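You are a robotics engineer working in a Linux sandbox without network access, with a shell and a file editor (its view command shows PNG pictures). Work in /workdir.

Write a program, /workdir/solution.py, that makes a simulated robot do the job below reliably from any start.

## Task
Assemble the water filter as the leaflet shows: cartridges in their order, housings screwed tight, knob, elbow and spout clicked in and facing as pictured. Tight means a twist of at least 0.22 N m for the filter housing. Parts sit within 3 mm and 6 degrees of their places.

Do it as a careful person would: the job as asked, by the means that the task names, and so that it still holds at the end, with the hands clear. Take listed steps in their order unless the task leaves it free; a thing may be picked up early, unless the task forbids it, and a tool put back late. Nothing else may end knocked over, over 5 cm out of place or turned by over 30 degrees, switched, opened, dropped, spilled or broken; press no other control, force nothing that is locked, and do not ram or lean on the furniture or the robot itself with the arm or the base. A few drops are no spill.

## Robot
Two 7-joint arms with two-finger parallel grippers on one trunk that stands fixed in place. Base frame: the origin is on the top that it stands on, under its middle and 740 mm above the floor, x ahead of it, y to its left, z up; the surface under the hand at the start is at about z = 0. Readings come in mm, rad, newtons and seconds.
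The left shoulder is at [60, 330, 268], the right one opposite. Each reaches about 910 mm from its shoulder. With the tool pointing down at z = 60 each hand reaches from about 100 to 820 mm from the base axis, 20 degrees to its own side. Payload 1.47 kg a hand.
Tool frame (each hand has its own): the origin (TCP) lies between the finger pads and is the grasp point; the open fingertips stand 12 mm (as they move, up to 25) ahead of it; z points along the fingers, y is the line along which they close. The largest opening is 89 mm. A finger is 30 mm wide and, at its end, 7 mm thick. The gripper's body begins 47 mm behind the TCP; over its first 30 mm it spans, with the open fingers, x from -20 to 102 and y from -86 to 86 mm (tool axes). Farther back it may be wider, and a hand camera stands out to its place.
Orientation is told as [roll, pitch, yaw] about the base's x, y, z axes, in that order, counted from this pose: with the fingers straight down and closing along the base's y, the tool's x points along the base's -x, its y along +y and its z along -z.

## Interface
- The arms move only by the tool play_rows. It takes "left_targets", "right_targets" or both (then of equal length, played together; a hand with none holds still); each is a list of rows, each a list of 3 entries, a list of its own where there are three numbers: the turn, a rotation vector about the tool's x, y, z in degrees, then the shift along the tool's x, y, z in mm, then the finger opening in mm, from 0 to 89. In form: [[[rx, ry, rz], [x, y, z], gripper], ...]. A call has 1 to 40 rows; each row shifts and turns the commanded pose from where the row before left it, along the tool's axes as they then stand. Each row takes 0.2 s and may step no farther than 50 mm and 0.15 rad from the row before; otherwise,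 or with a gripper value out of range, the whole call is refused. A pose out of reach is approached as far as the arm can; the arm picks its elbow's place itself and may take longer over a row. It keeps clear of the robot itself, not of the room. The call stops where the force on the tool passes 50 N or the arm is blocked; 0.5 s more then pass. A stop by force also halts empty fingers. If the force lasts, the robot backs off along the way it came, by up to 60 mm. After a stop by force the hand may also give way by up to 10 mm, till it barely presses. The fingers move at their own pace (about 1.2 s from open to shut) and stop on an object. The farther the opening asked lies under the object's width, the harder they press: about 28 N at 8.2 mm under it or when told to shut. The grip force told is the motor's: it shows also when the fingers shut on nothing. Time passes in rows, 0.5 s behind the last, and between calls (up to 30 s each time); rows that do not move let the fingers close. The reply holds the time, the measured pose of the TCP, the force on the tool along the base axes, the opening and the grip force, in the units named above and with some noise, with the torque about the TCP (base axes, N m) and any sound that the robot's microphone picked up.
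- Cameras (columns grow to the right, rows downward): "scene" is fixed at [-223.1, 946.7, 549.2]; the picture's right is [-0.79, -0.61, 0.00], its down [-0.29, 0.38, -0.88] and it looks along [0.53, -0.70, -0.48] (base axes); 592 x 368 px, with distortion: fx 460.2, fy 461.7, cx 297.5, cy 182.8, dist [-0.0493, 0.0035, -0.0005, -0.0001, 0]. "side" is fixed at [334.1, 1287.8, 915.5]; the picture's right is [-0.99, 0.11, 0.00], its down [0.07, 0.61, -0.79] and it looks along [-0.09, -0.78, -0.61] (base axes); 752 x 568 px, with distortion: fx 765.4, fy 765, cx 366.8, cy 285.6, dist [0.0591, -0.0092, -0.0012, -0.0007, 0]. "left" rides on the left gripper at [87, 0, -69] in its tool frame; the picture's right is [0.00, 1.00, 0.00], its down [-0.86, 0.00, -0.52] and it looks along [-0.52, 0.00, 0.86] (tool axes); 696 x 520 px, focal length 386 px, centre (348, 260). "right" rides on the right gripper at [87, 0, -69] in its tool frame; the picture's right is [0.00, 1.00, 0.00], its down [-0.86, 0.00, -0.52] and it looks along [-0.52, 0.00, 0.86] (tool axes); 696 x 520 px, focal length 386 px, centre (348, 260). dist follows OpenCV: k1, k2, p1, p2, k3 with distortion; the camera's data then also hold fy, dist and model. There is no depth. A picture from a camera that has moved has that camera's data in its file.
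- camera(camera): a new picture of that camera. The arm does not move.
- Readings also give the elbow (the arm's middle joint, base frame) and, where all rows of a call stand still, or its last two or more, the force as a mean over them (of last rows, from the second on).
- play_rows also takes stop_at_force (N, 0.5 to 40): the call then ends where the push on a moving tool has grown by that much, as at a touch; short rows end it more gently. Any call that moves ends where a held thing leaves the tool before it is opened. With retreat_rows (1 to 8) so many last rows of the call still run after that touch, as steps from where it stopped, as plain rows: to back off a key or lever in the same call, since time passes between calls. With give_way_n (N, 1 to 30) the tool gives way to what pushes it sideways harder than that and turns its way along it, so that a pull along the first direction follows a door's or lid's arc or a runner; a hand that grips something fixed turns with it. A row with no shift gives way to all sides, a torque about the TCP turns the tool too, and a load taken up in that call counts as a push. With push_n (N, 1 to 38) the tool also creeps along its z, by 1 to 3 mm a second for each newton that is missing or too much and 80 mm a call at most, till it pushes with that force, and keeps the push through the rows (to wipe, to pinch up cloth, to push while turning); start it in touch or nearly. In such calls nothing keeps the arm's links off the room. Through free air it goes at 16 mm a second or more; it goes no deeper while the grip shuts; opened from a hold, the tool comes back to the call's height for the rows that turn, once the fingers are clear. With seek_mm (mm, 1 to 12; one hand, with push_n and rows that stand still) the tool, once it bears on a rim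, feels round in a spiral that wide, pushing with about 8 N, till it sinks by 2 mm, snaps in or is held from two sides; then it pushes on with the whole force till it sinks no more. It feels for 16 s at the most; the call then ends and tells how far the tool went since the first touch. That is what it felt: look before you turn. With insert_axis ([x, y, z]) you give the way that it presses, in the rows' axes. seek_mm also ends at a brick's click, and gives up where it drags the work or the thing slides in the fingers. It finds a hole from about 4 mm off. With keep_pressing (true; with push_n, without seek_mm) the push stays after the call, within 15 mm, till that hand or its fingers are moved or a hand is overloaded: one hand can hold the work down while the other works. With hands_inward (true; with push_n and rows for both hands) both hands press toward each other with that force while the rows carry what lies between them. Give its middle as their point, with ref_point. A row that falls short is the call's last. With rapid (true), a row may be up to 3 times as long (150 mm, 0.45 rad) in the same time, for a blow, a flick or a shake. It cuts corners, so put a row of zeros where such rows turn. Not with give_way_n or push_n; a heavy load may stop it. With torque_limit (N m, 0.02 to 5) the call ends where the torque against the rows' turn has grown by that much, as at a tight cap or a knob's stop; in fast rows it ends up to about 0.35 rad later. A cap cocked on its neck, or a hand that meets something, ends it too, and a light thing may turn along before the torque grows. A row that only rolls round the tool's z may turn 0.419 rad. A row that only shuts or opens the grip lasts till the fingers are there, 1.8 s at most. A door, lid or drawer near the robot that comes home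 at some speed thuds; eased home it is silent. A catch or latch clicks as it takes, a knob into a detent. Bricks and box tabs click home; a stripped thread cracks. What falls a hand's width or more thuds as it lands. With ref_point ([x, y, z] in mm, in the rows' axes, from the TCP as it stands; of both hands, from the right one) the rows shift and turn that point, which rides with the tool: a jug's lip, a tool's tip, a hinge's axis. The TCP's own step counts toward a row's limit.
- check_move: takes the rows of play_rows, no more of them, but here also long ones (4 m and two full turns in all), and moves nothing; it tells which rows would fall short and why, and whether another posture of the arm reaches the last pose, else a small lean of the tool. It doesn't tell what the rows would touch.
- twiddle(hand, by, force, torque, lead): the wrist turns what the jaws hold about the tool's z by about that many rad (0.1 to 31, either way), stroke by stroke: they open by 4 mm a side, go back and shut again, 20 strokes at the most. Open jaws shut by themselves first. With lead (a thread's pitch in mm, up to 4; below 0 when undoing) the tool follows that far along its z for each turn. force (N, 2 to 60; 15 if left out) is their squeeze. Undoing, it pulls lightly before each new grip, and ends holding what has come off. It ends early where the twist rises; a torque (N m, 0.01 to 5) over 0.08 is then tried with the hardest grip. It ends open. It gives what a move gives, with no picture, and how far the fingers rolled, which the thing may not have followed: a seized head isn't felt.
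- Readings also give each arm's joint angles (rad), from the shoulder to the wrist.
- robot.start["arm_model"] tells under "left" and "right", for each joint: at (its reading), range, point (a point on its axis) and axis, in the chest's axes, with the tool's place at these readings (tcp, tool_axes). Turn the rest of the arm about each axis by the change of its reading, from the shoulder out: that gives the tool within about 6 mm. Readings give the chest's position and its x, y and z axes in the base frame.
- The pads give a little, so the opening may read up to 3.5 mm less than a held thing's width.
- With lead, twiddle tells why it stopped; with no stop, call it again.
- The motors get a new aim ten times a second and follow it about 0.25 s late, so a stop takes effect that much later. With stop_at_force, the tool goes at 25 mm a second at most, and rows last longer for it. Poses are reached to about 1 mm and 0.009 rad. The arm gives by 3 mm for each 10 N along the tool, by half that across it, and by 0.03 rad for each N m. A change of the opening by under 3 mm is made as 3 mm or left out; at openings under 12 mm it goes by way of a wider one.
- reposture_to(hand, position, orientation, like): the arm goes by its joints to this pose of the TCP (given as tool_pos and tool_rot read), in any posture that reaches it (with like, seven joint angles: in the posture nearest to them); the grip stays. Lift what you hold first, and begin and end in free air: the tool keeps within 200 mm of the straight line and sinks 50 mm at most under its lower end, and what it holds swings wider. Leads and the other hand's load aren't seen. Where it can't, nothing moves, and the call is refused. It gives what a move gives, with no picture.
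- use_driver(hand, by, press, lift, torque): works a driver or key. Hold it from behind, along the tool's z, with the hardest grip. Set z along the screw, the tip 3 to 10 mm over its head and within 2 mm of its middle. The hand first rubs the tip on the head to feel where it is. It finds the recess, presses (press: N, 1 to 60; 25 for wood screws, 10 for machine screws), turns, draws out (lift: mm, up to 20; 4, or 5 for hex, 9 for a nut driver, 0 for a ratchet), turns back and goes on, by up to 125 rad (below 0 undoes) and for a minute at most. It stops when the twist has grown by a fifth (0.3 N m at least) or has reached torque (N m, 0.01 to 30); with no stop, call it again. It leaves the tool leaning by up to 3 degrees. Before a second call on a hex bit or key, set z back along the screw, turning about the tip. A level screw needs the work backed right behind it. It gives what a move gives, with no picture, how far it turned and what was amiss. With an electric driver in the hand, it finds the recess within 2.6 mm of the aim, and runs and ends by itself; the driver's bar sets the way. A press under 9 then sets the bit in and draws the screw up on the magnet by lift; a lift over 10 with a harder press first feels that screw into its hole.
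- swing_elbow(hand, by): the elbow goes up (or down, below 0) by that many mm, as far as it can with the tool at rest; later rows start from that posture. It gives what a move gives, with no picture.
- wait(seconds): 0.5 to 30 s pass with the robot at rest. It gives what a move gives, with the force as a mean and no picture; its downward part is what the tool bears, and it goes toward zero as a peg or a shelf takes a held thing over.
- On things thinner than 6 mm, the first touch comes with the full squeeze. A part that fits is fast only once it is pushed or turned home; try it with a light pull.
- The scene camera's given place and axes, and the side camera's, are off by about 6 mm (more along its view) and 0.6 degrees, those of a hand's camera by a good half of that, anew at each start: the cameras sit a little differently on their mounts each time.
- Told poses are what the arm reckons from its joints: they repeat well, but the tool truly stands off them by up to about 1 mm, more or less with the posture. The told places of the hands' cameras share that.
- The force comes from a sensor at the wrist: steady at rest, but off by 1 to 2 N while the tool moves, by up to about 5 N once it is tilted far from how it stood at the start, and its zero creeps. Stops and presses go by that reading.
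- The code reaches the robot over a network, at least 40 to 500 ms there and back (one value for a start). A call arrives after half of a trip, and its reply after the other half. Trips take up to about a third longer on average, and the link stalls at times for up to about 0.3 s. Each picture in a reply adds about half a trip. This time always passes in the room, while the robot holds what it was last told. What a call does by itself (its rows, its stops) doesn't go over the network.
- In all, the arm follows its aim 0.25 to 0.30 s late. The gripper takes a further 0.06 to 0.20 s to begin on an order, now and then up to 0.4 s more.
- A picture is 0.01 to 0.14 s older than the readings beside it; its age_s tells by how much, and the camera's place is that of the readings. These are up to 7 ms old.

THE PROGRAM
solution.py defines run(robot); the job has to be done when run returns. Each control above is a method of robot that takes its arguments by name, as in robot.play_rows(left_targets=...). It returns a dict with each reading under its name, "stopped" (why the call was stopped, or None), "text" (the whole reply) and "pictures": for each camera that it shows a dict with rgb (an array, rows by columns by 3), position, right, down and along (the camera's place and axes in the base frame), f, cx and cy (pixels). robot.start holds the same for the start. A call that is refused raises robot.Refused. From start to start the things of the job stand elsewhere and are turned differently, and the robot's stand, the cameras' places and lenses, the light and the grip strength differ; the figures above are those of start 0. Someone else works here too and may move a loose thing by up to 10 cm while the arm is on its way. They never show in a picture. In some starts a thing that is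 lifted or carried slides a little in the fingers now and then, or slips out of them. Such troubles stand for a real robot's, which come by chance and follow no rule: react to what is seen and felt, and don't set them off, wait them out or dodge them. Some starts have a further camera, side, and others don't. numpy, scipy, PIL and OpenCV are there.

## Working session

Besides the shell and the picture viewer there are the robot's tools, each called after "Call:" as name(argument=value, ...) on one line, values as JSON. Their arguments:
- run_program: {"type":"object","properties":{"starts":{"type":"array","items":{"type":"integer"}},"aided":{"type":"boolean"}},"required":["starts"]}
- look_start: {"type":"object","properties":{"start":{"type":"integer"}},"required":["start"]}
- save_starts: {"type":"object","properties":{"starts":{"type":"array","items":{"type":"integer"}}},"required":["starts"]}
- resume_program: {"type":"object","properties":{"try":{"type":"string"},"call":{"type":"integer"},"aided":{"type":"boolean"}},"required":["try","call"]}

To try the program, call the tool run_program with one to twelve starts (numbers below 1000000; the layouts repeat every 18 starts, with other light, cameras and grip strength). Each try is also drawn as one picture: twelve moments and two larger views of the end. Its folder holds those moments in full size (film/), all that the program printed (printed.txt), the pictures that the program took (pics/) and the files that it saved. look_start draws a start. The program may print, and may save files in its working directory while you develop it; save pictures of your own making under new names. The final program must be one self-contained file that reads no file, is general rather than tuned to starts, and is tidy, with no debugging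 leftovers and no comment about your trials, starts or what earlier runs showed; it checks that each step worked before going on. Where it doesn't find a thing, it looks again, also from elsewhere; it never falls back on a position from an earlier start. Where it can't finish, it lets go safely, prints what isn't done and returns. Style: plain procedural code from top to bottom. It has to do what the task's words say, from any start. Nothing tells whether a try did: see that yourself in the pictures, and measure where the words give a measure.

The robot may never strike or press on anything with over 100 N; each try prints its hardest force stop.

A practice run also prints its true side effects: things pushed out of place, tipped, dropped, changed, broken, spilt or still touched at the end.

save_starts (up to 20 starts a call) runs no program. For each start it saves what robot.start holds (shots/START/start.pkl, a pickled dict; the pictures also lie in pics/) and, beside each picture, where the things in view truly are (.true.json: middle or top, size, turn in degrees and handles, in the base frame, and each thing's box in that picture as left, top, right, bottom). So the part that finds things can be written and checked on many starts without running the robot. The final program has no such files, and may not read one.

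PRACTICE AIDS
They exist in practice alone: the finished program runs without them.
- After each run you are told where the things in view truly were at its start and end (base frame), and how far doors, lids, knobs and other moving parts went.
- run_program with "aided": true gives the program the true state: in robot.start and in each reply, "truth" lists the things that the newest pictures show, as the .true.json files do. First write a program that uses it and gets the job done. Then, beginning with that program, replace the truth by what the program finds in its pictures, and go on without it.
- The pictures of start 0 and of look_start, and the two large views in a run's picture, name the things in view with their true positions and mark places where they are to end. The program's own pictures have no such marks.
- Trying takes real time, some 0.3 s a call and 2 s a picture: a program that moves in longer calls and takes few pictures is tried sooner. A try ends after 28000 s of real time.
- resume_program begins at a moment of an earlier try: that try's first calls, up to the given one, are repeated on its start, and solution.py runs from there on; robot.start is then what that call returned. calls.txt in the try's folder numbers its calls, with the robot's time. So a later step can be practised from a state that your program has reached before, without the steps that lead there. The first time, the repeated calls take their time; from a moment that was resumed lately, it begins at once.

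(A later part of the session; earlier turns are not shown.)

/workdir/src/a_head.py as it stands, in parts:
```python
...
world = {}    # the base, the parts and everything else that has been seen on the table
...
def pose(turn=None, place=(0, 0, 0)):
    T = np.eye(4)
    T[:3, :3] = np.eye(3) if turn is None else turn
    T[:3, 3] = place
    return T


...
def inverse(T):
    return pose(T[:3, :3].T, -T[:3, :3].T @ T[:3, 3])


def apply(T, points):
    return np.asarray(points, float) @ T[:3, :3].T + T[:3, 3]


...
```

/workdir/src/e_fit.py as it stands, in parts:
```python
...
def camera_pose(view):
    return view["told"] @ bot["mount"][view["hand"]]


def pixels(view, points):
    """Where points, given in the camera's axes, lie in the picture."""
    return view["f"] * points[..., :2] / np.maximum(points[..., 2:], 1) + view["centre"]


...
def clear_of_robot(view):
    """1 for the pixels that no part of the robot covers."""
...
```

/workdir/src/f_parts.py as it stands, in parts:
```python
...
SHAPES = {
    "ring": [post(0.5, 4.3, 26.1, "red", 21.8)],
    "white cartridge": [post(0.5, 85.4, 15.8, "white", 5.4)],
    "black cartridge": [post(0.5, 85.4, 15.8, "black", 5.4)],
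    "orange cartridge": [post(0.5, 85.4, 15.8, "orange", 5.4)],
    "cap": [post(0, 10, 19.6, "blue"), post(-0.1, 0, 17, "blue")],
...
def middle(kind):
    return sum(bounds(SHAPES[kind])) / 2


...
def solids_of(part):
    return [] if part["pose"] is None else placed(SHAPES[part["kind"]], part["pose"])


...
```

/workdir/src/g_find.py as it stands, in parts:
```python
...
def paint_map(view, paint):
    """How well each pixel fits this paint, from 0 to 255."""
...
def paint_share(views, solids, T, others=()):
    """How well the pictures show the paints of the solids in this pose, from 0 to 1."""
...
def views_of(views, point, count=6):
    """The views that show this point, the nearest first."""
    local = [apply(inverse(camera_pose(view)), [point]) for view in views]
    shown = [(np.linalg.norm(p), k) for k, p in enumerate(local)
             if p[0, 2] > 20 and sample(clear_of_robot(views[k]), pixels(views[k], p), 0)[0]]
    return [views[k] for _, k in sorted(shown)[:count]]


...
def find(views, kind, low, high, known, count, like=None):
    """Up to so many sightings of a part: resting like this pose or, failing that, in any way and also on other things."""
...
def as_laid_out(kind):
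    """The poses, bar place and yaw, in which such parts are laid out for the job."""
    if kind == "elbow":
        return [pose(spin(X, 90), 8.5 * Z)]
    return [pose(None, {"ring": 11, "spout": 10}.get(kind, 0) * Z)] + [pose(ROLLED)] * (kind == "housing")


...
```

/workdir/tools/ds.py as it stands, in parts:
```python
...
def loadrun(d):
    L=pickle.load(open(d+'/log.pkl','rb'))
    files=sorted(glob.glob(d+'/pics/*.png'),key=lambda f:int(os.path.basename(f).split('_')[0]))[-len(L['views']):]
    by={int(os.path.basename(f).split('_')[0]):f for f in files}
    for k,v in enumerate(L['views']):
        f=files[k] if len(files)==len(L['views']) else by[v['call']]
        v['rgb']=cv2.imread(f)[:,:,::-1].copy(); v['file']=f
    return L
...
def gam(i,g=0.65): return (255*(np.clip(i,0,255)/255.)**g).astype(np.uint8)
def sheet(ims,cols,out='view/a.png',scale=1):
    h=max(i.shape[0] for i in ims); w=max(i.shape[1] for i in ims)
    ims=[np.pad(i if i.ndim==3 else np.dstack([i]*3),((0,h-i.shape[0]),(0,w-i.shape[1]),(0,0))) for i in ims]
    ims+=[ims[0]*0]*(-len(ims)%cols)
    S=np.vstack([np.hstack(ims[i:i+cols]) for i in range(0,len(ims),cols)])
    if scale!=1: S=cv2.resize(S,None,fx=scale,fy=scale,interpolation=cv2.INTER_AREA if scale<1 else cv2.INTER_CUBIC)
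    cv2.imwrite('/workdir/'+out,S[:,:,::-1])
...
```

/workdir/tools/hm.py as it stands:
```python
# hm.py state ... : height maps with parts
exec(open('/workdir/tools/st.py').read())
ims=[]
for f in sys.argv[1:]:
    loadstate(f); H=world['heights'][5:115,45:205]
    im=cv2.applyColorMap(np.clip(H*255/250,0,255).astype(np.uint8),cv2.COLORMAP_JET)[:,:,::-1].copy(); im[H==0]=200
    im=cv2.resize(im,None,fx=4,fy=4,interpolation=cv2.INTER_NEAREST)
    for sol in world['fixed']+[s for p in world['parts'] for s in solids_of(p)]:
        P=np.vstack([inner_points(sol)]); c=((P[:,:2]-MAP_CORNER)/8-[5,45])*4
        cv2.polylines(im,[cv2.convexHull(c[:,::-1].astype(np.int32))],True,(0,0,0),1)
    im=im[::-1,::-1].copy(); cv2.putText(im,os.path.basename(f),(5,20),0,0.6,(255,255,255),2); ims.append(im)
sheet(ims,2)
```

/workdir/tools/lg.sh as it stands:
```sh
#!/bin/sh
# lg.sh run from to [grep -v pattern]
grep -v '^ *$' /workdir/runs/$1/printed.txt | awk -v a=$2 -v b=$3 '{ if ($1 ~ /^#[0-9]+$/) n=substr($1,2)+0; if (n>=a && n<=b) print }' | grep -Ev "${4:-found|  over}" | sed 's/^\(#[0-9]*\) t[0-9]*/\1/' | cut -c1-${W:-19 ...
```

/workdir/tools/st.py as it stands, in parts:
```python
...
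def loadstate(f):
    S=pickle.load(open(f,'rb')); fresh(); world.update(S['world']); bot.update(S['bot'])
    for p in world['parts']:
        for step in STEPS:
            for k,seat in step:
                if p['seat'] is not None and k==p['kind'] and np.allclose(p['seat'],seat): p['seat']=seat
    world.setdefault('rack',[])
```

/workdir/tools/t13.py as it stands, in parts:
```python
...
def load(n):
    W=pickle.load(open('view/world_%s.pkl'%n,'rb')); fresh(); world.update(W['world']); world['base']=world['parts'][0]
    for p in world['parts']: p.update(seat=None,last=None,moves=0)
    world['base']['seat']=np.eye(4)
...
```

```bash
cd /workdir && tools/lg.sh 033_start72 560 720 "found|  over|seated|aim"
```

```text
#561   felt 13 [9.1 -13.6 0.0] 33.36 [9.7 -14.0 33.4]
#565   felt 14 [9.8 -14.9 0.0] 31.66 [10.3 -15.9 31.7]
#568   felt 15 [10.4 -16.8 0.0] 28.26 [11.0 -17.6 28.3]
#572   felt 16 [11.1 -18.5 0.0] 25.16 [11.9 -19.4 25.2]
#576   felt 17 [12.0 -20.3 0.0] 20.96 [12.6 -20.9 21.0]
#579   felt 18 [12.7 -21.8 0.0] 18.26 [12.9 -22.5 18.3]
#583   felt 19 [13.0 -23.4 0.0] 14.96 [13.0 -24.7 15.0]
#587   felt 20 [13.1 -25.6 0.0] 12.46 [13.3 -26.2 12.5]
#591   felt 21 [13.4 -27.1 0.0] 9.36 [13.9 -27.8 9.4]
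#595   felt 22 [14.0 -28.7 0.0] 6.06 [14.8 -29.1 6.1]
#599   felt 23 [14.9 -30.0 0.0] 2.46 [15.3 -31.1 2.5]
#602   twiddle [265.5 132.8 141.1]  fingers rolled: 19.722 strokes: 7
#603   twiddle [264.8 131.8 140.8]  fingers rolled: 15.533 strokes: 6
#604   twiddle [265.4 133.3 140.8]  fingers rolled: 15.708 strokes: 6
the housing does not come tight
#608 == MOVE housing left seat 5.30 lean 0>0 [264.0 131.7 96.1] -> [264.0 131.7 46.1]
#611 look_again housing 0.01 [0.3 0.2 -0.0] 0.59
the housing has moved
#611 == MOVE housing left table 7.37 lean 15>15 [381.2 87.8 27.0] -> [396.8 195.7 25.6]
#613 look_again housing 0.72 [0.4 0.3 -0.3] 0.65
#617 grip housing 50.00 [-0.0 -0.2 1.3]
#618   twiddle [411.9 91.6 40.6] fingers rolled: -5.411 strokes: 2 stopped: the grip shut on nothing
the housing slipped out of the left hand
#635 ring? 4 0.67 0.49
#645 == MOVE housing right table 19.49 lean 16>15 [448.5 157.6 24.8] -> [396.8 235.5 25.6]
#651 look_again housing 0.72 [-0.7 2.0 0.0] 0.35
#655 grip housing 49.10 [-0.9 -0.1 0.4]
#661 in hand housing 0.74 0.74 [-0.5 0.2 0.0] [0.0 0.0 -0.1]
#664 put down housing [0.4 -0.6 5.3]
#668 == MOVE housing left table 8.34 lean 30>60 [397.2 284.8 30.9] -> [396.8 365.5 0.0]
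#674 look_again housing 0.45 [0.4 4.0 -0.2] 0.84
#678 grip housing 49.60 [-0.2 -0.6 0.3]
#683 in hand housing 0.17 0.32 [1.2 -0.0 -0.3] [0.1 -9.5 0.2]
#685 put down housing [-0.3 -0.6 9.5]
#689 == MOVE housing left seat 3.90 lean 0>0 [396.4 364.7 59.5] -> [263.7 131.5 46.0]
#692 look_again housing 0.08 [-0.0 0.1 0.0] 0.09
the housing has moved
#692 == MOVE housing left table 15.37 lean 60>30 [400.1 338.0 53.2] -> [396.8 275.5 25.6]
#695 look_again housing 0.62 [0.9 2.1 -0.0] 0.39
#699 grip housing 49.10 [0.3 -0.1 0.2]
#705 in hand housing 0.44 0.51 [7.0 -0.1 13.2] [-0.0 15.3 -0.2]
#708 put down housing [-1.0 0.5 6.6]
#712 == MOVE housing left table 6.24 lean 45>45 [395.6 325.9 32.2] -> [316.8 565.5 0.0]
#717 look_again housing 0.20 [0.4 0.4 0.0] 0.11
the housing has moved
Not in place: housing, knob, cup, elbow, spout
#720 END
```

View /workdir/runs/033_start72/film.png

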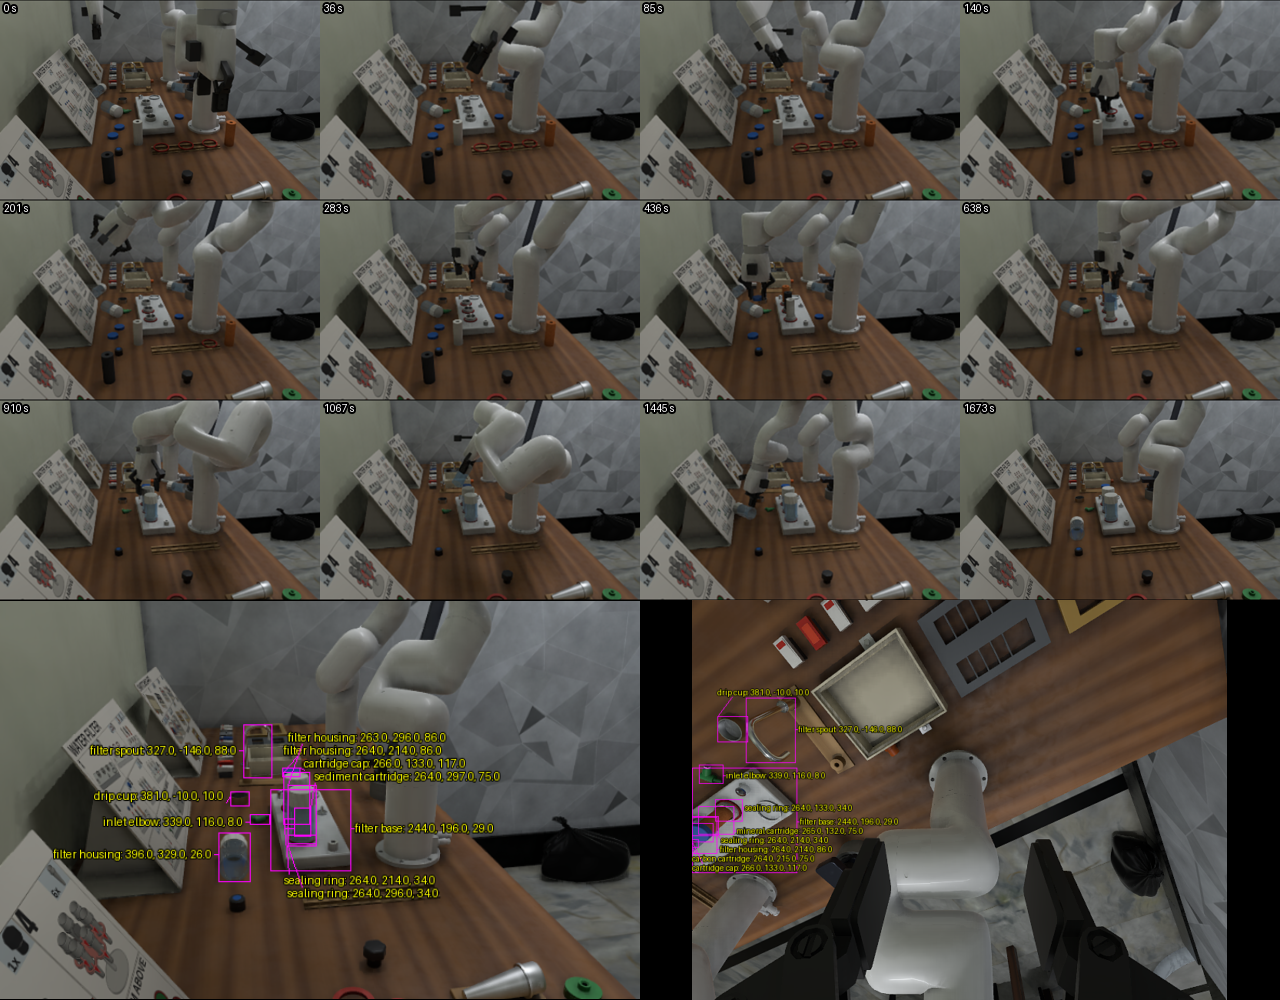

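```bash
cd /workdir && tools/lg.sh 033_start72 440 545 "found|  over|seated"; cat tools/pics.py | head -30; ls runs/033_start72/pics | tail -32 | tr '\n' ' '
```

```text
#442 in hand housing 0.55 0.55 [-1.0 -0.2 0.4] [0.2 -0.2 -0.0]
#442 aim housing [0.8 0.7 -0.1] [-0.1 0.7 0.8]
#445 in hand housing 0.62 0.62 [0.0 0.3 0.3] [-0.0 0.0 -0.0]
#445 aim housing [0.8 0.7 -0.2] [-0.1 0.4 1.1]
#450   felt 0 [0.0 0.0 0.0] -1.27 [0.6 -0.3 -1.3]
#453   twiddle [264.8 213.5 132.4]  fingers rolled: 17.104 strokes: 6
#454   twiddle [263.4 213.5 131.6] fingers rolled: 1.833 strokes: 3 stopped: the twist at the wrist rose to the torque asked for
#460 == MOVE housing right table 11.25 lean 15>75 [70.3 -107.5 25.7] -> [396.5 245.7 0.0]
#468 look_again housing 0.63 [-0.1 -0.2 -0.1] 0.19
#472 grip housing 50.80 [0.2 -0.1 0.2]
#479 in hand housing 0.60 0.60 [-0.9 -0.2 -0.2] [-0.0 0.6 0.1]
#482 put down housing [-0.6 -0.2 -1.5]
#486 == MOVE housing left seat 2.82 lean 0>0 [396.0 245.4 48.5] -> [263.4 131.8 46.2]
#492 look_again housing 0.69 [1.2 2.1 0.0] 0.65
#496 grip housing 50.40 [0.1 0.3 0.2]
#501 in hand housing 0.53 0.61 [-2.8 0.5 6.6] [-2.8 -28.7 -1.4]
#501 aim housing [0.3 -0.7 -0.1] [-7.1 2.7 5.4]
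#504 in hand housing 0.38 0.45 [-1.8 -0.0 0.4] [1.6 -2.0 1.6]
#504 aim housing [0.6 -0.1 -0.1] [-5.7 3.3 6.3]
#510   felt 0 [0.0 0.0 0.0] 68.06 [0.7 0.7 68.1]
#514   felt 1 [0.8 -0.2 0.0] 64.46 [0.7 -0.6 64.5]
#518   felt 2 [0.8 -1.5 0.0] 56.76 [1.7 -1.6 56.8]
#522   felt 3 [1.8 -2.5 0.0] 54.16 [2.6 -2.6 54.2]
#526   felt 4 [2.7 -3.5 0.0] 51.96 [3.4 -4.0 52.0]
#530   felt 5 [3.5 -4.9 0.0] 50.66 [3.8 -5.0 50.7]
#534   felt 6 [3.9 -5.9 0.0] 48.46 [4.9 -5.7 48.5]
#538   felt 7 [5.0 -6.6 0.0] 46.76 [5.7 -6.5 46.8]
#541   felt 8 [5.8 -7.4 0.0] 44.46 [6.8 -8.1 44.5]
#545   felt 9 [6.9 -9.0 0.0] 42.06 [7.5 -9.3 42.1]
# pics.py run call,call,... [cols] [scale]
import sys,glob,cv2,numpy as np,os
d='/workdir/runs/'+sys.argv[1]; fs={int(os.path.basename(f).split('_')[0]):f for f in glob.glob(d+'/pics/*.png')}
import pickle
L=pickle.load(open(d+'/log.pkl','rb')); files=[fs[k] for k in sorted(fs)][-len(L['views']):]
calls=[v['call'] for v in L['views']]
ims=[]
for c in map(int,sys.argv[2].split(',')):
    k=max(i for i,x in enumerate(calls) if x<=c); im=cv2.imread(files[k]); im=(255*(im/255.)**0.75).astype(np.uint8)
    cv2.putText(im,str(calls[k]),(5,25),0,0.9,(0,255,255),2); ims.append(im)
cols=int(sys.argv[3]) if len(sys.argv)>3 else 3; sc=float(sys.argv[4]) if len(sys.argv)>4 else 0.65
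ims+=[ims[0]*0]*(-len(ims)%cols)
S=np.vstack([np.hstack(ims[i:i+cols]) for i in range(0,len(ims),cols)])
cv2.imwrite('/workdir/view/a.png',cv2.resize(S,None,fx=sc,fy=sc,interpolation=cv2.INTER_AREA))
685_left.json 685_left.png 699_left.json 699_left.png 702_left.json 702_left.png 705_left.json 705_left.png 708_left.json 708_left.png 712_left.json 712_left.png 715_left.json 715_left.png 718_left.json 718_left.png 724_right.json 724_right.png 736_right.json 736_right.png 749_left.json 749_left.png 758_left.json 758_left.png 767_left.json 767_left.png 771_left.json 771_left.png 781_left.json 781_left.png 793_left.json 793_left.png 
```

```bash
cd /workdir && python tools/pics.py 033_start72 492,501,504,611,692,717 3 0.62; python - <<'E'
import pickle
L=pickle.load(open('/workdir/runs/033_start72/log.pkl','rb'))
for v in L['views']:
    if v['call'] in (492,500,501,503,504,611,683,692,717):
        print(v['call'],v['tool'][:3,3].round(1),v['gap'],[(t.get('middle'),t.get('size')) for t in v['truth'] if 'housing' in t['name']])
E
```

```text
492 [395.8 245.7 211.3] 61.9 [(None, [51.0, 51.0, 100.0]), (None, [51.0, 51.0, 100.0]), (None, [51.0, 51.0, 100.0])]
501 [263.6 132.1 259.2] 50.4 [(None, [51.0, 51.0, 100.0]), (None, [51.0, 51.0, 100.0]), (None, [51.0, 51.0, 100.0])]
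504 [256.1 133.9 234.1] 50.4 [(None, [51.0, 51.0, 100.0]), (None, [51.0, 51.0, 100.0]), (None, [51.0, 51.0, 100.0])]
611 [264.4 131.7 259.1] 61.5 [(None, [51.0, 51.0, 100.0]), (None, [51.0, 51.0, 100.0]), (None, [51.0, 51.0, 100.0])]
683 [394.7 373.5 208.3] 49.6 [(None, [51.0, 51.0, 100.0]), (None, [51.0, 51.0, 100.0]), (None, [51.0, 51.0, 100.0])]
692 [396.5 365.1 222.8] 60.9 [(None, [51.0, 51.0, 100.0]), (None, [51.0, 51.0, 100.0]), (None, [51.0, 51.0, 100.0])]
717 [395.4 423.6 144. ] 61.5 [(None, [51.0, 51.0, 100.0]), (None, [51.0, 51.0, 100.0]), (None, [51.0, 51.0, 100.0])]
```

View /workdir/view/a.png

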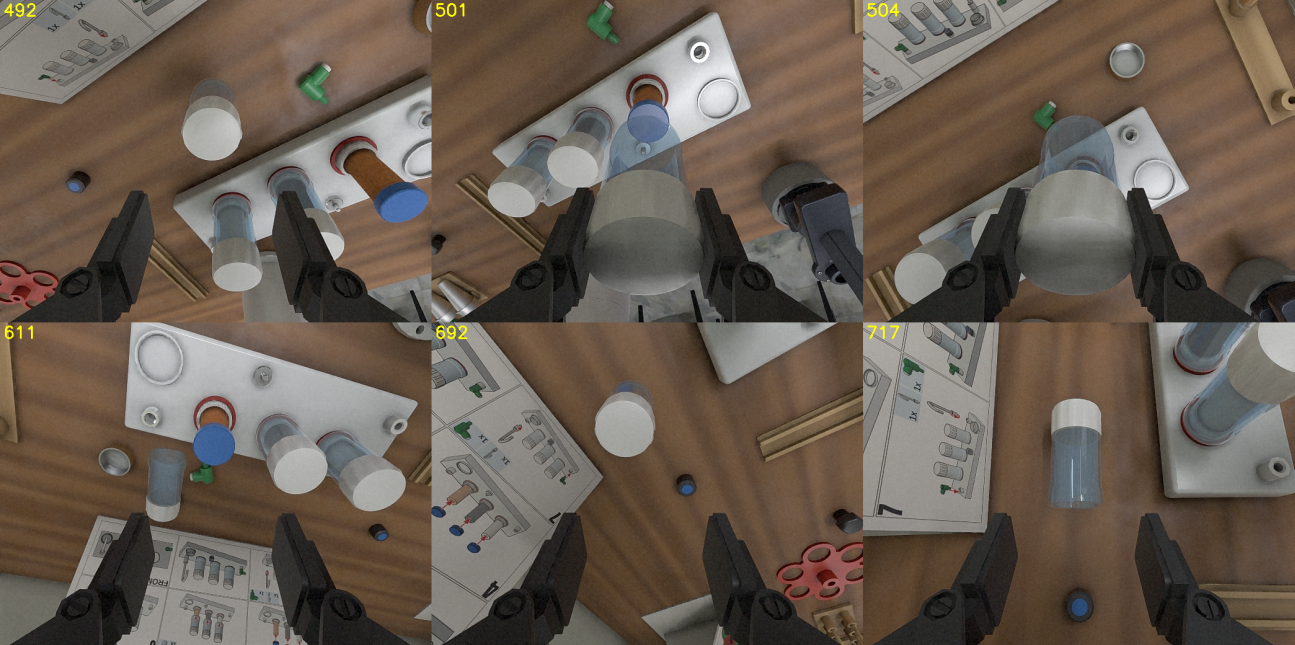

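```bash
cd /workdir && python - <<'E'
import pickle,numpy as np
L=pickle.load(open('/workdir/runs/033_start72/log.pkl','rb'))
for v in L['views']:
    if v['call'] in (442,445,492,500,501,503,504,611,613,651,661,674,683,692,695,705,717):
        print(v['call'],v['tool'][:3,3].round(1),v['tool'][:3,2].round(2),v['gap'],[{k:x for k,x in t.items() if k not in('name','size','box','handles')} for t in v['truth'] if 'housing' in t['name'] and abs(list(t.values())[1][2]-86)>1.5])
E
cat tools/st.py
```

```text
442 [262.1 213.1 259.4] [-0.  0. -1.] 49.6 [{'centre': [263.0, 213.0, 216.0], 'yaw': 90.0, 'tilt': 1, 'foot_top_z': [166.0, 266.0]}, {'centre': [71.0, -108.0, 26.0], 'yaw': -42.0, 'tilt': 90, 'foot_top_z': [0.0, 51.0]}]
445 [263.4 214.5 229.4] [-0.  0. -1.] 49.6 [{'centre': [264.0, 215.0, 186.0], 'yaw': 90.0, 'tilt': 1, 'foot_top_z': [136.0, 236.0]}, {'centre': [71.0, -108.0, 26.0], 'yaw': -42.0, 'tilt': 90, 'foot_top_z': [0.0, 51.0]}]
492 [395.8 245.7 211.3] [ 0. -0. -1.] 61.9 [{'centre': [397.0, 248.0, 50.0], 'yaw': -100.0, 'tilt': 0, 'foot_top_z': [0.0, 100.0]}]
501 [263.6 132.1 259.2] [ 0.  0. -1.] 50.4 [{'centre': [263.0, 133.0, 217.0], 'yaw': -99.0, 'tilt': 1, 'foot_top_z': [167.0, 268.0]}]
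504 [256.1 133.9 234.1] [ 0.44 -0.2  -0.88] 50.4 [{'centre': [274.0, 126.0, 197.0], 'yaw': -102.0, 'tilt': 28, 'foot_top_z': [139.0, 256.0]}]
611 [264.4 131.7 259.1] [-0.  0. -1.] 61.5 [{'centre': [383.0, 88.0, 26.0], 'yaw': -86.0, 'tilt': 90, 'foot_top_z': [-6.0, 57.0]}]
613 [393.1  88.8 153.7] [ 0.26  0.02 -0.97] 61.5 [{'centre': [383.0, 88.0, 26.0], 'yaw': -86.0, 'tilt': 90, 'foot_top_z': [-6.0, 57.0]}]
651 [417.4 195.3 153.8] [ 0.18 -0.21 -0.96] 61.1 [{'centre': [449.0, 158.0, 25.0], 'yaw': 41.0, 'tilt': 90, 'foot_top_z': [-11.0, 61.0]}]
661 [396.9 257.6 157.5] [ 0.    0.26 -0.97] 49.1 [{'centre': [397.0, 287.0, 146.0], 'yaw': 179.0, 'tilt': 91, 'foot_top_z': [109.0, 183.0]}]
674 [396.9 361.9 152.5] [ 0.   -0.5  -0.87] 61.5 [{'centre': [397.0, 286.0, 26.0], 'yaw': 179.0, 'tilt': 90, 'foot_top_z': [-10.0, 62.0]}]
683 [394.7 373.5 208.3] [ 0.22 -0.84 -0.5 ] 49.6 [{'centre': [398.0, 358.0, 165.0], 'yaw': 60.0, 'tilt': 4, 'foot_top_z': [113.0, 218.0]}]
692 [396.5 365.1 222.8] [-0. -0. -1.] 60.9 [{'centre': [402.0, 340.0, 50.0], 'yaw': 60.0, 'tilt': 0, 'foot_top_z': [0.0, 100.0]}]
695 [341.8 396.5 123.1] [ 0.62 -0.61 -0.49] 60.9 [{'centre': [402.0, 340.0, 50.0], 'yaw': 60.0, 'tilt': 0, 'foot_top_z': [0.0, 100.0]}]
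705 [397.3 350.2 154. ] [-0.    0.5  -0.87] 49.1 [{'centre': [398.0, 330.0, 145.0], 'yaw': 0.0, 'tilt': 90, 'foot_top_z': [114.0, 176.0]}]
717 [395.4 423.6 144. ] [-0.01 -0.7  -0.71] 61.5 [{'centre': [396.0, 329.0, 26.0], 'yaw': 0.0, 'tilt': 90, 'foot_top_z': [-5.0, 57.0]}]
exec(open('/workdir/tools/ds.py').read())
def note(*a): print(*a)
def loadstate(f):
    S=pickle.load(open(f,'rb')); fresh(); world.update(S['world']); bot.update(S['bot'])
    for p in world['parts']:
        for step in STEPS:
            for k,seat in step:
                if p['seat'] is not None and k==p['kind'] and np.allclose(p['seat'],seat): p['seat']=seat
    world.setdefault('rack',[])
```

```bash
cd /workdir && echo 77; tools/lg.sh 033_start77 100 220 "found|  over|seated|aim"; echo 85;  tools/lg.sh 033_start85 160 300 "found|  over|seated|aim"; echo 86;  tools/lg.sh 033_start86 315 470 "found|  over|seated|aim|felt|twiddle"; echo 88; tools/lg.sh 033_start88 215 320 "found|  over|seated|aim|felt"
```

```text
77
#104 ring? 1 0.39 0.49
#116 ring? 4 0.50 0.27
#116 == MOVE ring left seat 3.64 lean 0>0 [267.5 469.3 13.6] -> [304.3 225.7 51.2]
#119 look_again ring 0.94 [0.3 -0.8 0.1] 0.14
#123 grip ring 9.40 [1.1 0.4 -0.6]
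the left arm was stopped: stopped (left hand): the held thing left the tool; the commanded pose is now the measured one
the ring slipped out of the left hand
#141 ring? 4 0.46 0.30
#141 ring? 4 -0.10 0.00
#141 ring? 4 -0.10 0.00
#150 == MOVE ring left seat 6.29 lean 0>0 [185.4 479.9 14.1] -> [304.3 225.6 51.0]
#153 look_again ring 0.94 [-0.1 -0.0 0.0] 0.04
#157 grip ring 9.70 [0.2 -0.4 -0.7]
#161 in hand ring 0.61 0.61 [-0.4 0.1 -0.1] [0.1 -0.2 -0.2]
#164 in hand ring 0.58 0.58 [0.7 0.1 0.2] [-0.1 -0.0 0.3]
#168   felt 0 [0.0 0.0 0.0] -0.61 [0.9 -0.2 -0.6]
#177 ring? 1 0.58 0.40
#177 == MOVE cap left table 2.22 lean 0>0 [400.8 75.8 5.0] -> [557.2 -122.7 0.1]
#180 look_again cap 0.74 [-0.6 0.4 -0.1] 0.03
#184 grip cap 39.20 [-0.1 -0.5 0.7]
#189 in hand cap 0.54 0.95 [-1.6 0.0 1.8] [0.0 -1.0 0.0]
#192 put down cap [-0.0 -0.2 -1.1]
#196 == MOVE orange cartridge left table 1.13 lean 15>15 [402.4 353.8 43.0] -> [417.2 597.3 -0.5]
#202 look_again orange cartridge 0.95 [0.1 0.3 0.1] 0.09
#206 grip orange cartridge 32.00 [-0.0 -0.2 0.2]
#211 in hand orange cartridge 0.84 0.84 [0.2 -0.6 -0.0] [-0.0 -0.2 0.1]
#214 put down orange cartridge [0.3 -0.3 1.1]
no hand can get at the ring
no hand can get at the ring
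no hand can get at the ring
no hand can get at the ring
Not in place: ring, white cartridge, black cartridge, orange cartridge, cap, cap, cap, housing, housing, housing, knob, cup, elbow, spout
#219 END
85
#164 ring? 4 0.63 0.30
#167 look_again ring 0.99 [0.5 -0.7 0.1] 0.15
#169 drawing [-0.2 0.3 0.3]
#170 drawn [-69.4 -12.3 0.9]
#172 == MOVE ring left seat 7.81 lean 0>0 [173.1 386.4 14.1] -> [264.5 31.9 51.3]
#177 look_again ring 0.96 [0.1 -1.1 0.1] 0.09
#181 grip ring 8.80 [-0.4 -0.1 -0.5]
#189 in hand ring 0.03 0.27 [0.9 -0.1 -0.1] [-53.9 0.7 0.5]
it does not show how the ring sits in the hand
#197 in hand ring 0.00 0.22 [0.1 0.2 1.8] [-45.9 -1.3 -0.3]
#200 put down ring [-0.8 0.4 7.1]
#204 == MOVE ring left seat 8.01 lean 0>0 [172.3 386.9 21.3] -> [264.5 31.9 51.3]
#207 look_again ring 0.04 [-0.9 0.2 -0.0] 0.04
the ring has moved
#209 == MOVE black cartridge right table 1.75 lean 15>15 [354.7 0.8 42.9] -> [537.3 -214.1 -0.5]
#216 look_again black cartridge 0.99 [0.7 -0.2 0.1] 0.29
#220 grip black cartridge 32.00 [-0.2 0.9 0.3]
#225 in hand black cartridge 0.83 0.83 [-0.5 0.2 -0.1] [-0.1 -0.7 -0.1]
#228 put down black cartridge [-0.8 0.7 0.7]
#232 == MOVE elbow left table 3.02 lean 0>0 [409.5 21.1 8.5] -> [525.9 479.1 8.4]
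#239 look_again elbow 0.79 [-0.1 0.1 0.0] 1.19
#243 grip elbow 34.40 [0.2 -0.2 0.8]
#249 in hand elbow 0.77 0.77 [-0.4 -0.3 -0.1] [-0.0 -0.0 -0.3]
#252 put down elbow [-0.6 0.6 0.2]
no hand can get at the ring
no hand can get at the ring
no hand can get at the ring
Not in place: ring, white cartridge, black cartridge, orange cartridge, cap, cap, cap, housing, housing, housing, knob, cup, elbow, spout
#263 END
86
#318 == MOVE housing right table 5.87 lean 44>45 [461.9 -62.6 26.2] -> [372.4 384.9 0.0]
#325 look_again housing 0.61 [0.8 1.5 0.0] 1.09
there is no room round the housing
#327 == MOVE housing right table 6.65 lean 30>60 [462.8 -61.1 26.3] -> [452.4 -75.1 0.0]
#330 look_again housing 0.72 [0.3 -0.8 0.1] 0.73
#334 grip housing 50.80 [-0.5 0.9 0.1]
#340 in hand housing 0.50 0.60 [0.5 -0.1 1.4] [-0.1 0.4 -0.3]
#343 put down housing [0.4 -0.6 -0.8]
#347 == MOVE housing left seat 3.12 lean 0>0 [452.7 -75.8 49.3] -> [314.8 94.9 45.8]
#354 look_again housing 0.62 [-0.4 -1.5 0.2] 0.21
#358 grip housing 40.80 [-0.0 -0.5 -0.1]
the fingers did not close on the housing
#360 == MOVE housing left seat 2.68 lean 0>0 [452.2 -77.3 49.5] -> [314.8 94.9 45.8]
#362 look_again housing 0.00 [1.7 0.8 -0.0] 0.03
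the housing has moved
#362 == MOVE housing left seat 3.50 lean 1>0 [465.7 -9.4 49.5] -> [314.8 94.9 45.8]
#365 look_again housing 0.60 [-0.6 1.4 0.1] 0.40
#369 grip housing 50.80 [-0.2 -0.2 0.1]
#373 in hand housing 0.38 0.51 [-0.9 0.1 0.8] [1.0 1.3 -0.0]
#376 in hand housing 0.55 0.55 [-0.1 -0.1 0.2] [0.2 -0.1 -0.0]
#393 == MOVE housing left table 8.49 lean 29>60 [242.4 -238.2 26.0] -> [452.6 -35.0 0.0]
#396 look_again housing 0.68 [-0.2 0.4 -0.1] 0.84
#400 grip housing 50.80 [0.7 -0.3 0.6]
#406 in hand housing 0.51 0.51 [0.5 -0.2 0.6] [-0.1 -0.6 0.3]
#409 put down housing [0.5 -1.3 -1.3]
#413 == MOVE housing left seat 3.43 lean 0>0 [453.2 -36.5 48.7] -> [315.1 13.0 45.7]
#416 look_again housing 0.58 [0.6 -1.3 0.0] 0.36
#420 grip housing 49.50 [-0.3 -0.1 -0.8]
#425 in hand housing 0.57 0.57 [-0.3 0.1 0.2] [0.2 0.6 -0.0]
#428 in hand housing 0.55 0.55 [-0.0 0.1 -0.1] [0.1 0.1 -0.0]
#445 == MOVE housing left table 12.41 lean 60>30 [378.9 -232.4 25.9] -> [452.5 -34.6 0.0]
#448 look_again housing 0.70 [-0.0 0.0 0.1] 0.33
the fingers met something on their way to the housing
#454 == MOVE housing left table 13.22 lean 60>30 [378.9 -232.4 26.0] -> [452.5 25.4 0.0]
#457 look_again housing 0.72 [-0.2 0.5 -0.1] 0.08
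the fingers met something on their way to the housing
Not in place: housing, knob, cup, elbow, spout
#465 END
88
#220 == MOVE orange cartridge left seat 0.39 lean 0>0 [373.3 -62.8 43.1] -> [278.3 -70.6 32.2]
#223 look_again orange cartridge 0.94 [0.1 -0.5 0.0] 0.25
#227 grip orange cartridge 30.90 [1.3 -0.3 0.0]
#231 in hand orange cartridge 0.78 0.78 [-0.1 0.5 -0.0] [-0.2 0.1 -0.1]
#234 in hand orange cartridge 0.82 0.82 [-0.3 -0.5 0.2] [0.1 0.5 0.1]
#265 == MOVE knob left table 0.96 lean 0>0 [358.6 53.6 10.3] -> [474.5 323.7 -0.4]
#270 look_again knob 0.88 [-0.3 -0.3 0.0] 0.14
#274 grip knob 25.60 [-0.3 -0.0 -0.2]
#280 in hand knob 0.93 0.93 [-0.9 -0.3 -0.1] [0.0 0.0 -0.0]
#283 put down knob [-0.3 0.8 0.2]
no hand can get at the white cartridge
no hand can get at the white cartridge
no hand can get at the white cartridge
no hand can get at the white cartridge
no hand can get at the white cartridge
Not in place: white cartridge, cap, cap, cap, housing, housing, housing, knob, cup, elbow, spout
#290 END
```

```bash
cd /workdir && grep -h "in hand" runs/033*/printed.txt | awk '{k=$5; if ($6=="cartridge") k="cartridge"; print k}' | sort | uniq -c; python - <<'E'
import re,glob,pickle,numpy as np
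NAME={'ring':'sealing ring','cap':'cartridge cap','housing':'filter housing','knob':'knob','cup':'drip cup','elbow':'inlet elbow','spout':'filter spout'}
for d in sorted(glob.glob('/workdir/runs/033*')):
    L=pickle.load(open(d+'/log.pkl','rb')); V={v['call']:v for v in L['views']}
    for m in re.finditer(r'^#(\d+) t\d+ in hand (.*?) ([\d.]+) ([\d.]+) \[(.*?)\] \[(.*?)\]',open(d+'/printed.txt').read(),re.M):
        n,kind,a,b,s,r=m.groups(); s=np.array(s.split(),float); r=np.array(r.split(),float)
        if np.linalg.norm(r)>4 or np.linalg.norm(s)>4 or float(b)<0.4:
            v=V[int(n)]; T=[t for t in v['truth'] if (NAME.get(kind) or 'cartridge') in t['name'] and 'centre' in t and np.linalg.norm(t['centre']-v['tool'][:3,3])<90]
            print(d[-2:],n,kind,a,b,s,r,[(t['tilt']) for t in T])
E
```

```text
     55 cap
     60 cartridge
     14 cup
     38 elbow
     86 housing
     21 knob
     70 ring
     19 spout
72 393 housing 0.31 0.69 [-0.9  0.2 15.5] [-0.1 -1.   0. ] [1]
72 501 housing 0.53 0.61 [-2.8  0.5  6.6] [ -2.8 -28.7  -1.4] [1]
72 683 housing 0.17 0.32 [ 1.2 -0.  -0.3] [ 0.1 -9.5  0.2] [4]
72 705 housing 0.44 0.51 [ 7.  -0.1 13.2] [-0.  15.3 -0.2] [90]
76 966 spout 0.48 0.71 [ 3.8 -0.1  5.9] [ 0.1  1.7 -0.3] [2]
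76 993 spout 0.36 0.54 [-3.  -0.   4.8] [ 0.3 -0.1 -0.2] [1]
78 699 knob 0.11 0.22 [-0.3  0.1  4.7] [ 0.3 27.7 -0.3] []
81 315 cap 0.38 0.61 [ 0.5 -0.   0.7] [ 0.1 29.6 -0.2] [0]
81 318 cap 0.50 0.73 [ 0.7  0.  -3.1] [  0.1 -28.3  -0.1] [30]
81 547 elbow 0.59 0.83 [-2.7  0.2  3.4] [-0.2  0.8  0.4] [90]
85 189 ring 0.03 0.27 [ 0.9 -0.1 -0.1] [-53.9   0.7   0.5] [21]
85 197 ring 0.00 0.22 [0.1 0.2 1.8] [-45.9  -1.3  -0.3] [20]
```

```bash
cd /workdir && python tools/pics.py 033_start86 448,457 2 0.6 && cp view/a.png view/b.png && python tools/pics.py 033_start85 167,177,189,207 4 0.5 && cp view/a.png view/c.png && python tools/pics.py 033_start77 119,144,147,150 4 0.5 && python - <<'E'
import cv2,numpy as np
a=[cv2.imread('/workdir/view/%s.png'%k) for k in 'bca']
W=max(x.shape[1] for x in a)
cv2.imwrite('/workdir/view/a.png',np.vstack([np.pad(x,((0,0),(0,W-x.shape[1]),(0,0))) for x in a]))
E
sed -n '448,456p' runs/033_start86/calls.txt | cut -c1-200; cat tools/t32.py; cat tools/ds.py | head -40
```

```text
448 949.4 s camera
449 950.5 s play_rows
450 955.7 s play_rows
451 957.1 s play_rows
452 958.7 s play_rows
453 961.1 s play_rows
454 962.1 s play_rows
455 967.8 s reposture_to
456 968.8 s reposture_to
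exec(open('/workdir/tools/st.py').read())
def note(*a): pass
s=int(sys.argv[1]); kind=sys.argv[2]
loadstate('/tmp/stuck%d.pkl'%s); world['unrest']=0
part=[p for p in loose_parts() if p['kind']==kind][0]; seat=[st for k,st in open_seats(chain(*STEPS)) if k==kind][0]
print(kind,centre_of(part),'z',part['pose'][:3,2],'x',part['pose'][:3,0],'base',world['base']['pose'][:3,3], 'clutter',clutter_distance(centre_of(part)[None]+np.array([0,40,80,150])[:,None]*Z))
_bw=best_way; LOG={}
def best_way(hand,part,poses,in_hand,width,taking,rise):
    r=_bw(hand,part,poses,in_hand,width,taking,rise)
    balls=hand_balls((wide_for if taking else loose_for)(kind,width)); ways=np.array([way_at(kind,T,in_hand,rise) for T in poses])
    a=np.minimum(tool_gap(ways,balls,part),tool_gap(ways,hand_balls(width),part))
    k=('take' if taking else 'leave',hand[0],round(tilt_between(ways[0,1],pose(FINGERS_DOWN))/15)*15)
    LOG[k]=max(LOG.get(k,(False,-99)),(bool(r),round(a.max())))
    return r
def show(name,r):
    print(name,bool(r))
    for t,h in product(('take','leave'),'lr'): print('   ',t,h,' '.join('%d:%d%s'%(k[2],v[1],'*'*v[0]) for k,v in sorted(LOG.items()) if k[:2]==(t,h)))
    LOG.clear()
show('fitting',plan_fitting(part,seat))
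show('standing',plan_standing(part,seat,free_spots(part))); print(np.array(free_spots(part)).round().tolist())
turn = max(rests(part["kind"]), key=lambda rest: rest[2] @ part["pose"][2, :3])
show('clearing',plan_move(part, resting_at(kind,turn,free_spots(part)[0])))
import sys,glob,pickle,time,os,json
import numpy as np
np.set_printoptions(precision=2,suppress=True,linewidth=200)
for f in sorted(glob.glob('/workdir/src/[a-z]_*.py')): exec(compile(open(f).read(),f,'exec'))
def loadrun(d):
    L=pickle.load(open(d+'/log.pkl','rb'))
    files=sorted(glob.glob(d+'/pics/*.png'),key=lambda f:int(os.path.basename(f).split('_')[0]))[-len(L['views']):]
    by={int(os.path.basename(f).split('_')[0]):f for f in files}
    for k,v in enumerate(L['views']):
        f=files[k] if len(files)==len(L['views']) else by[v['call']]
        v['rgb']=cv2.imread(f)[:,:,::-1].copy(); v['file']=f
    return L
TPL={}
def fresh():
    bot.update(held={h:None for h in HANDS},grip={h:89 for h in HANDS},cast={},mount={h:np.eye(4) for h in HANDS},shoulder={'left':np.array([60,330,267.9]),'right':np.array([60,-330,267.9])},
      reading={'left_joint angles':PARKED,'right_joint angles':PARKED,'left_finger_gap':89,'right_finger_gap':89})
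    world.clear(); world.update(parts=[],templates=TPL,chance=np.random.default_rng(0),unrest=0,fixed=stand_solids(),walls=np.array([[-400.0,-560],[680,560]]))
def gam(i,g=0.65): return (255*(np.clip(i,0,255)/255.)**g).astype(np.uint8)
def sheet(ims,cols,out='view/a.png',scale=1):
    h=max(i.shape[0] for i in ims); w=max(i.shape[1] for i in ims)
    ims=[np.pad(i if i.ndim==3 else np.dstack([i]*3),((0,h-i.shape[0]),(0,w-i.shape[1]),(0,0))) for i in ims]
    ims+=[ims[0]*0]*(-len(ims)%cols)
    S=np.vstack([np.hstack(ims[i:i+cols]) for i in range(0,len(ims),cols)])
    if scale!=1: S=cv2.resize(S,None,fx=scale,fy=scale,interpolation=cv2.INTER_AREA if scale<1 else cv2.INTER_CUBIC)
    cv2.imwrite('/workdir/'+out,S[:,:,::-1])
RUNS=['/workdir/runs/013_start0']+sorted(glob.glob('/workdir/runs/015_start*'),key=lambda s:int(s.split('start')[-1]))
def truth0(L):
    T={}
    for v in L['views']:
        if v['tag'] in('survey','cal'):
            for t in v['truth']: T[(t['name'],tuple(np.round(np.array(t['centre'])/4)))]=t
    out=[]
    for t in T.values():
        if not any(o['name']==t['name'] and np.linalg.norm(np.subtract(o['centre'],t['centre']))<5 for o in out): out.append(t)
    return out
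def draw(v,solids,T,others=(),box=None,scale=2,width=1.5,im=None,col=None):
    C=inverse(camera_pose(v))@T
    P,pl,ac,st=find_edges(v,solids,C,others,width); uv=pixels(v,apply(C,P))
    if im is None:
        im=gam(v['rgb']); im=np.where(clear_of_robot(v)[...,None],im,im//2+np.array([0,40,40],np.uint8)).astype(np.uint8)
```

View /workdir/view/a.png

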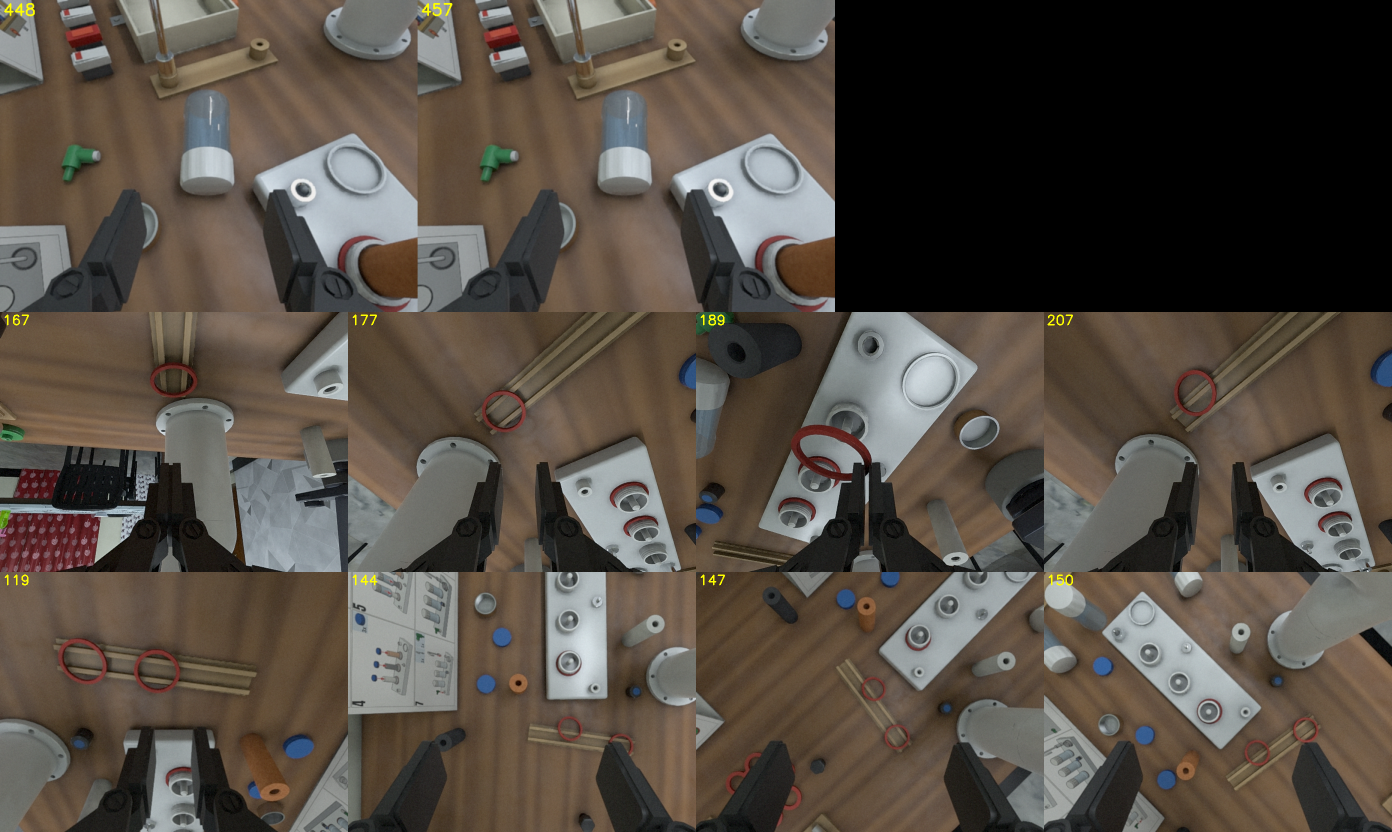

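```bash
cd /workdir && ls runs/033_start88/*.pkl | tail -4; cp runs/033_start88/state_265.pkl /tmp/stuck88.pkl; python tools/t32.py 88 "white cartridge"; python tools/hm.py runs/033_start88/state_265.pkl
```

```text
runs/033_start88/state_186.pkl
runs/033_start88/state_220.pkl
runs/033_start88/state_265.pkl
runs/033_start88/state_83.pkl
white cartridge [ 506.28 -471.45   17.14] z [-0.02  1.   -0.06] x [ 0.   -0.06 -1.  ] base [258.96  -6.26   0.02] clutter [29.72 29.72 30.33 35.99]
fitting False
    take l 45:-6 60:-8 75:-35 90:-50
    take r 45:-6 60:-8 75:-35 90:-50
    leave l 
    leave r 
standing False
    take l 0:-27 15:-14 30:-9 45:-6 60:-8 75:-35 90:-50
    take r 0:-27 15:-14 30:-9 45:-6 60:-8 75:-35 90:-50
    leave l 
    leave r 
[[554.0, -336.0], [414.0, -96.0], [94.0, -496.0], [494.0, 324.0], [414.0, 4.0], [414.0, 124.0], [374.0, 424.0], [494.0, -416.0]]
clearing False
    take l 0:-27 15:-14 30:-8 45:-6 60:-8 75:-35 90:-50
    take r 0:-27 15:-14 30:-8 45:-6 60:-8 75:-35 90:-50
    leave l 
    leave r 
```

View /workdir/view/a.png

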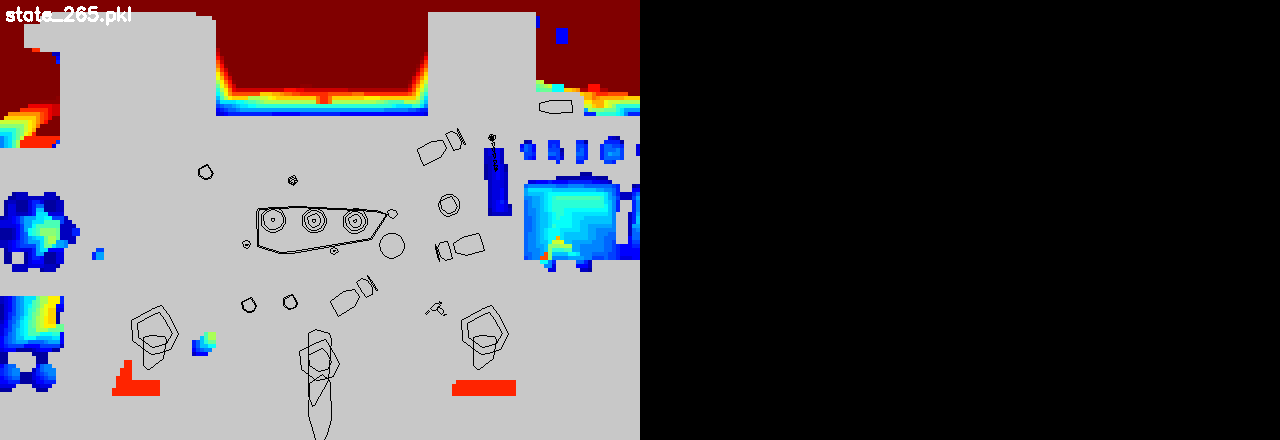

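```bash
cd /workdir && cat > tools/t40.py <<'E'
exec(open('/workdir/tools/st.py').read())
d='/workdir/runs/'+sys.argv[1]; kind=sys.argv[2]; at=np.array(eval(sys.argv[3]),float)
L=loadrun(d); views=[v for v in L['views'] if v['tag']=='survey']
loadstate(sorted(glob.glob(d+'/state_*.pkl'),key=lambda f:int(f.split('_')[-1][:-4]))[0])
base=world['base']['pose']; known=[s for p in world['parts'] if p['kind']!=kind for s in solids_of(p)]
_c=confirm
def confirm(*a,**k):
    r=_c(*a,**k); print('  confirm',apply(r[0],middle(kind)),r[0][2,2].round(1),'sure %.2f seen %.0f views %d paint %.2f'%(r[1],r[2],len(a[0]),paint_share(a[0],SHAPES[kind],r[0]))); return r
for s,T in find(views,kind,base[:2,3]-[330,520],base[:2,3]+[330,520],known,1,as_laid_out(kind)): print(s,apply(T,middle(kind)))
print('at truth'); confirm(views_of(views,at),kind,pose(None,at-middle(kind)),[3,3,.5,1,1,5])
ims=[]
for v in views:
    p=apply(inverse(camera_pose(v)),[at]); u=pixels(v,p)[0].round().astype(int)
    if p[0,2]>20 and 0<u[0]<696 and 0<u[1]<520:
        im=gam(v['rgb']); im=np.where(clear_of_robot(v)[...,None],im,im//2+np.array([0,40,40],np.uint8)).astype(np.uint8)
        pm=np.dstack([paint_map(v,SHAPES[kind][0][3])]*3)
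        ims.append(np.vstack([np.pad(x,((70,70),(70,70),(0,0)))[u[1]:u[1]+140,u[0]:u[0]+140] for x in (im,pm)]))
sheet(ims,8,scale=1.3)
E
python tools/t40.py 033_start88 "white cartridge" "[42,220,43]"
```

```text
  confirm [ 521.81 -443.38   42.95] 1.0 sure 0.23 seen 91 views 3 paint 0.83
  confirm [ 539.36 -525.28   42.98] 1.0 sure 0.27 seen 93 views 2 paint 0.60
  confirm [ 562.17 -463.07   42.96] 1.0 sure 0.19 seen 80 views 3 paint 0.70
  confirm [ 580.37 -461.4    42.96] 1.0 sure 0.25 seen 80 views 3 paint 0.71
  confirm [ 521.82 -442.99   42.77] 1.0 sure 0.33 seen 92 views 3 paint 0.82
  confirm [ 525.3  -439.5    53.57] 1.0 sure 0.25 seen 89 views 3 paint 0.81
  confirm [ 539.22 -525.94   43.25] 1.0 sure 0.31 seen 92 views 2 paint 0.60
  confirm [ 88.05 514.22  53.16] 1.0 sure 0.19 seen 92 views 2 paint 0.48
  confirm [ 506.28 -471.45   17.14] -0.1 sure 0.55 seen 91 views 3 paint 0.90
  confirm [ 513.2  -469.56   47.  ] -0.1 sure 0.54 seen 91 views 3 paint 0.90
  confirm [ 508.83 -470.85   27.96] -0.1 sure 0.53 seen 91 views 3 paint 0.91
  confirm [ 35.02 242.99  27.15] -0.0 sure 0.08 seen 86 views 2 paint 0.67
0.4477941176470589 [ 506.28 -471.45   17.14]
at truth
  confirm [ 42.87 219.59  43.05] 1.0 sure 0.97 seen 78 views 2 paint 0.90
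```

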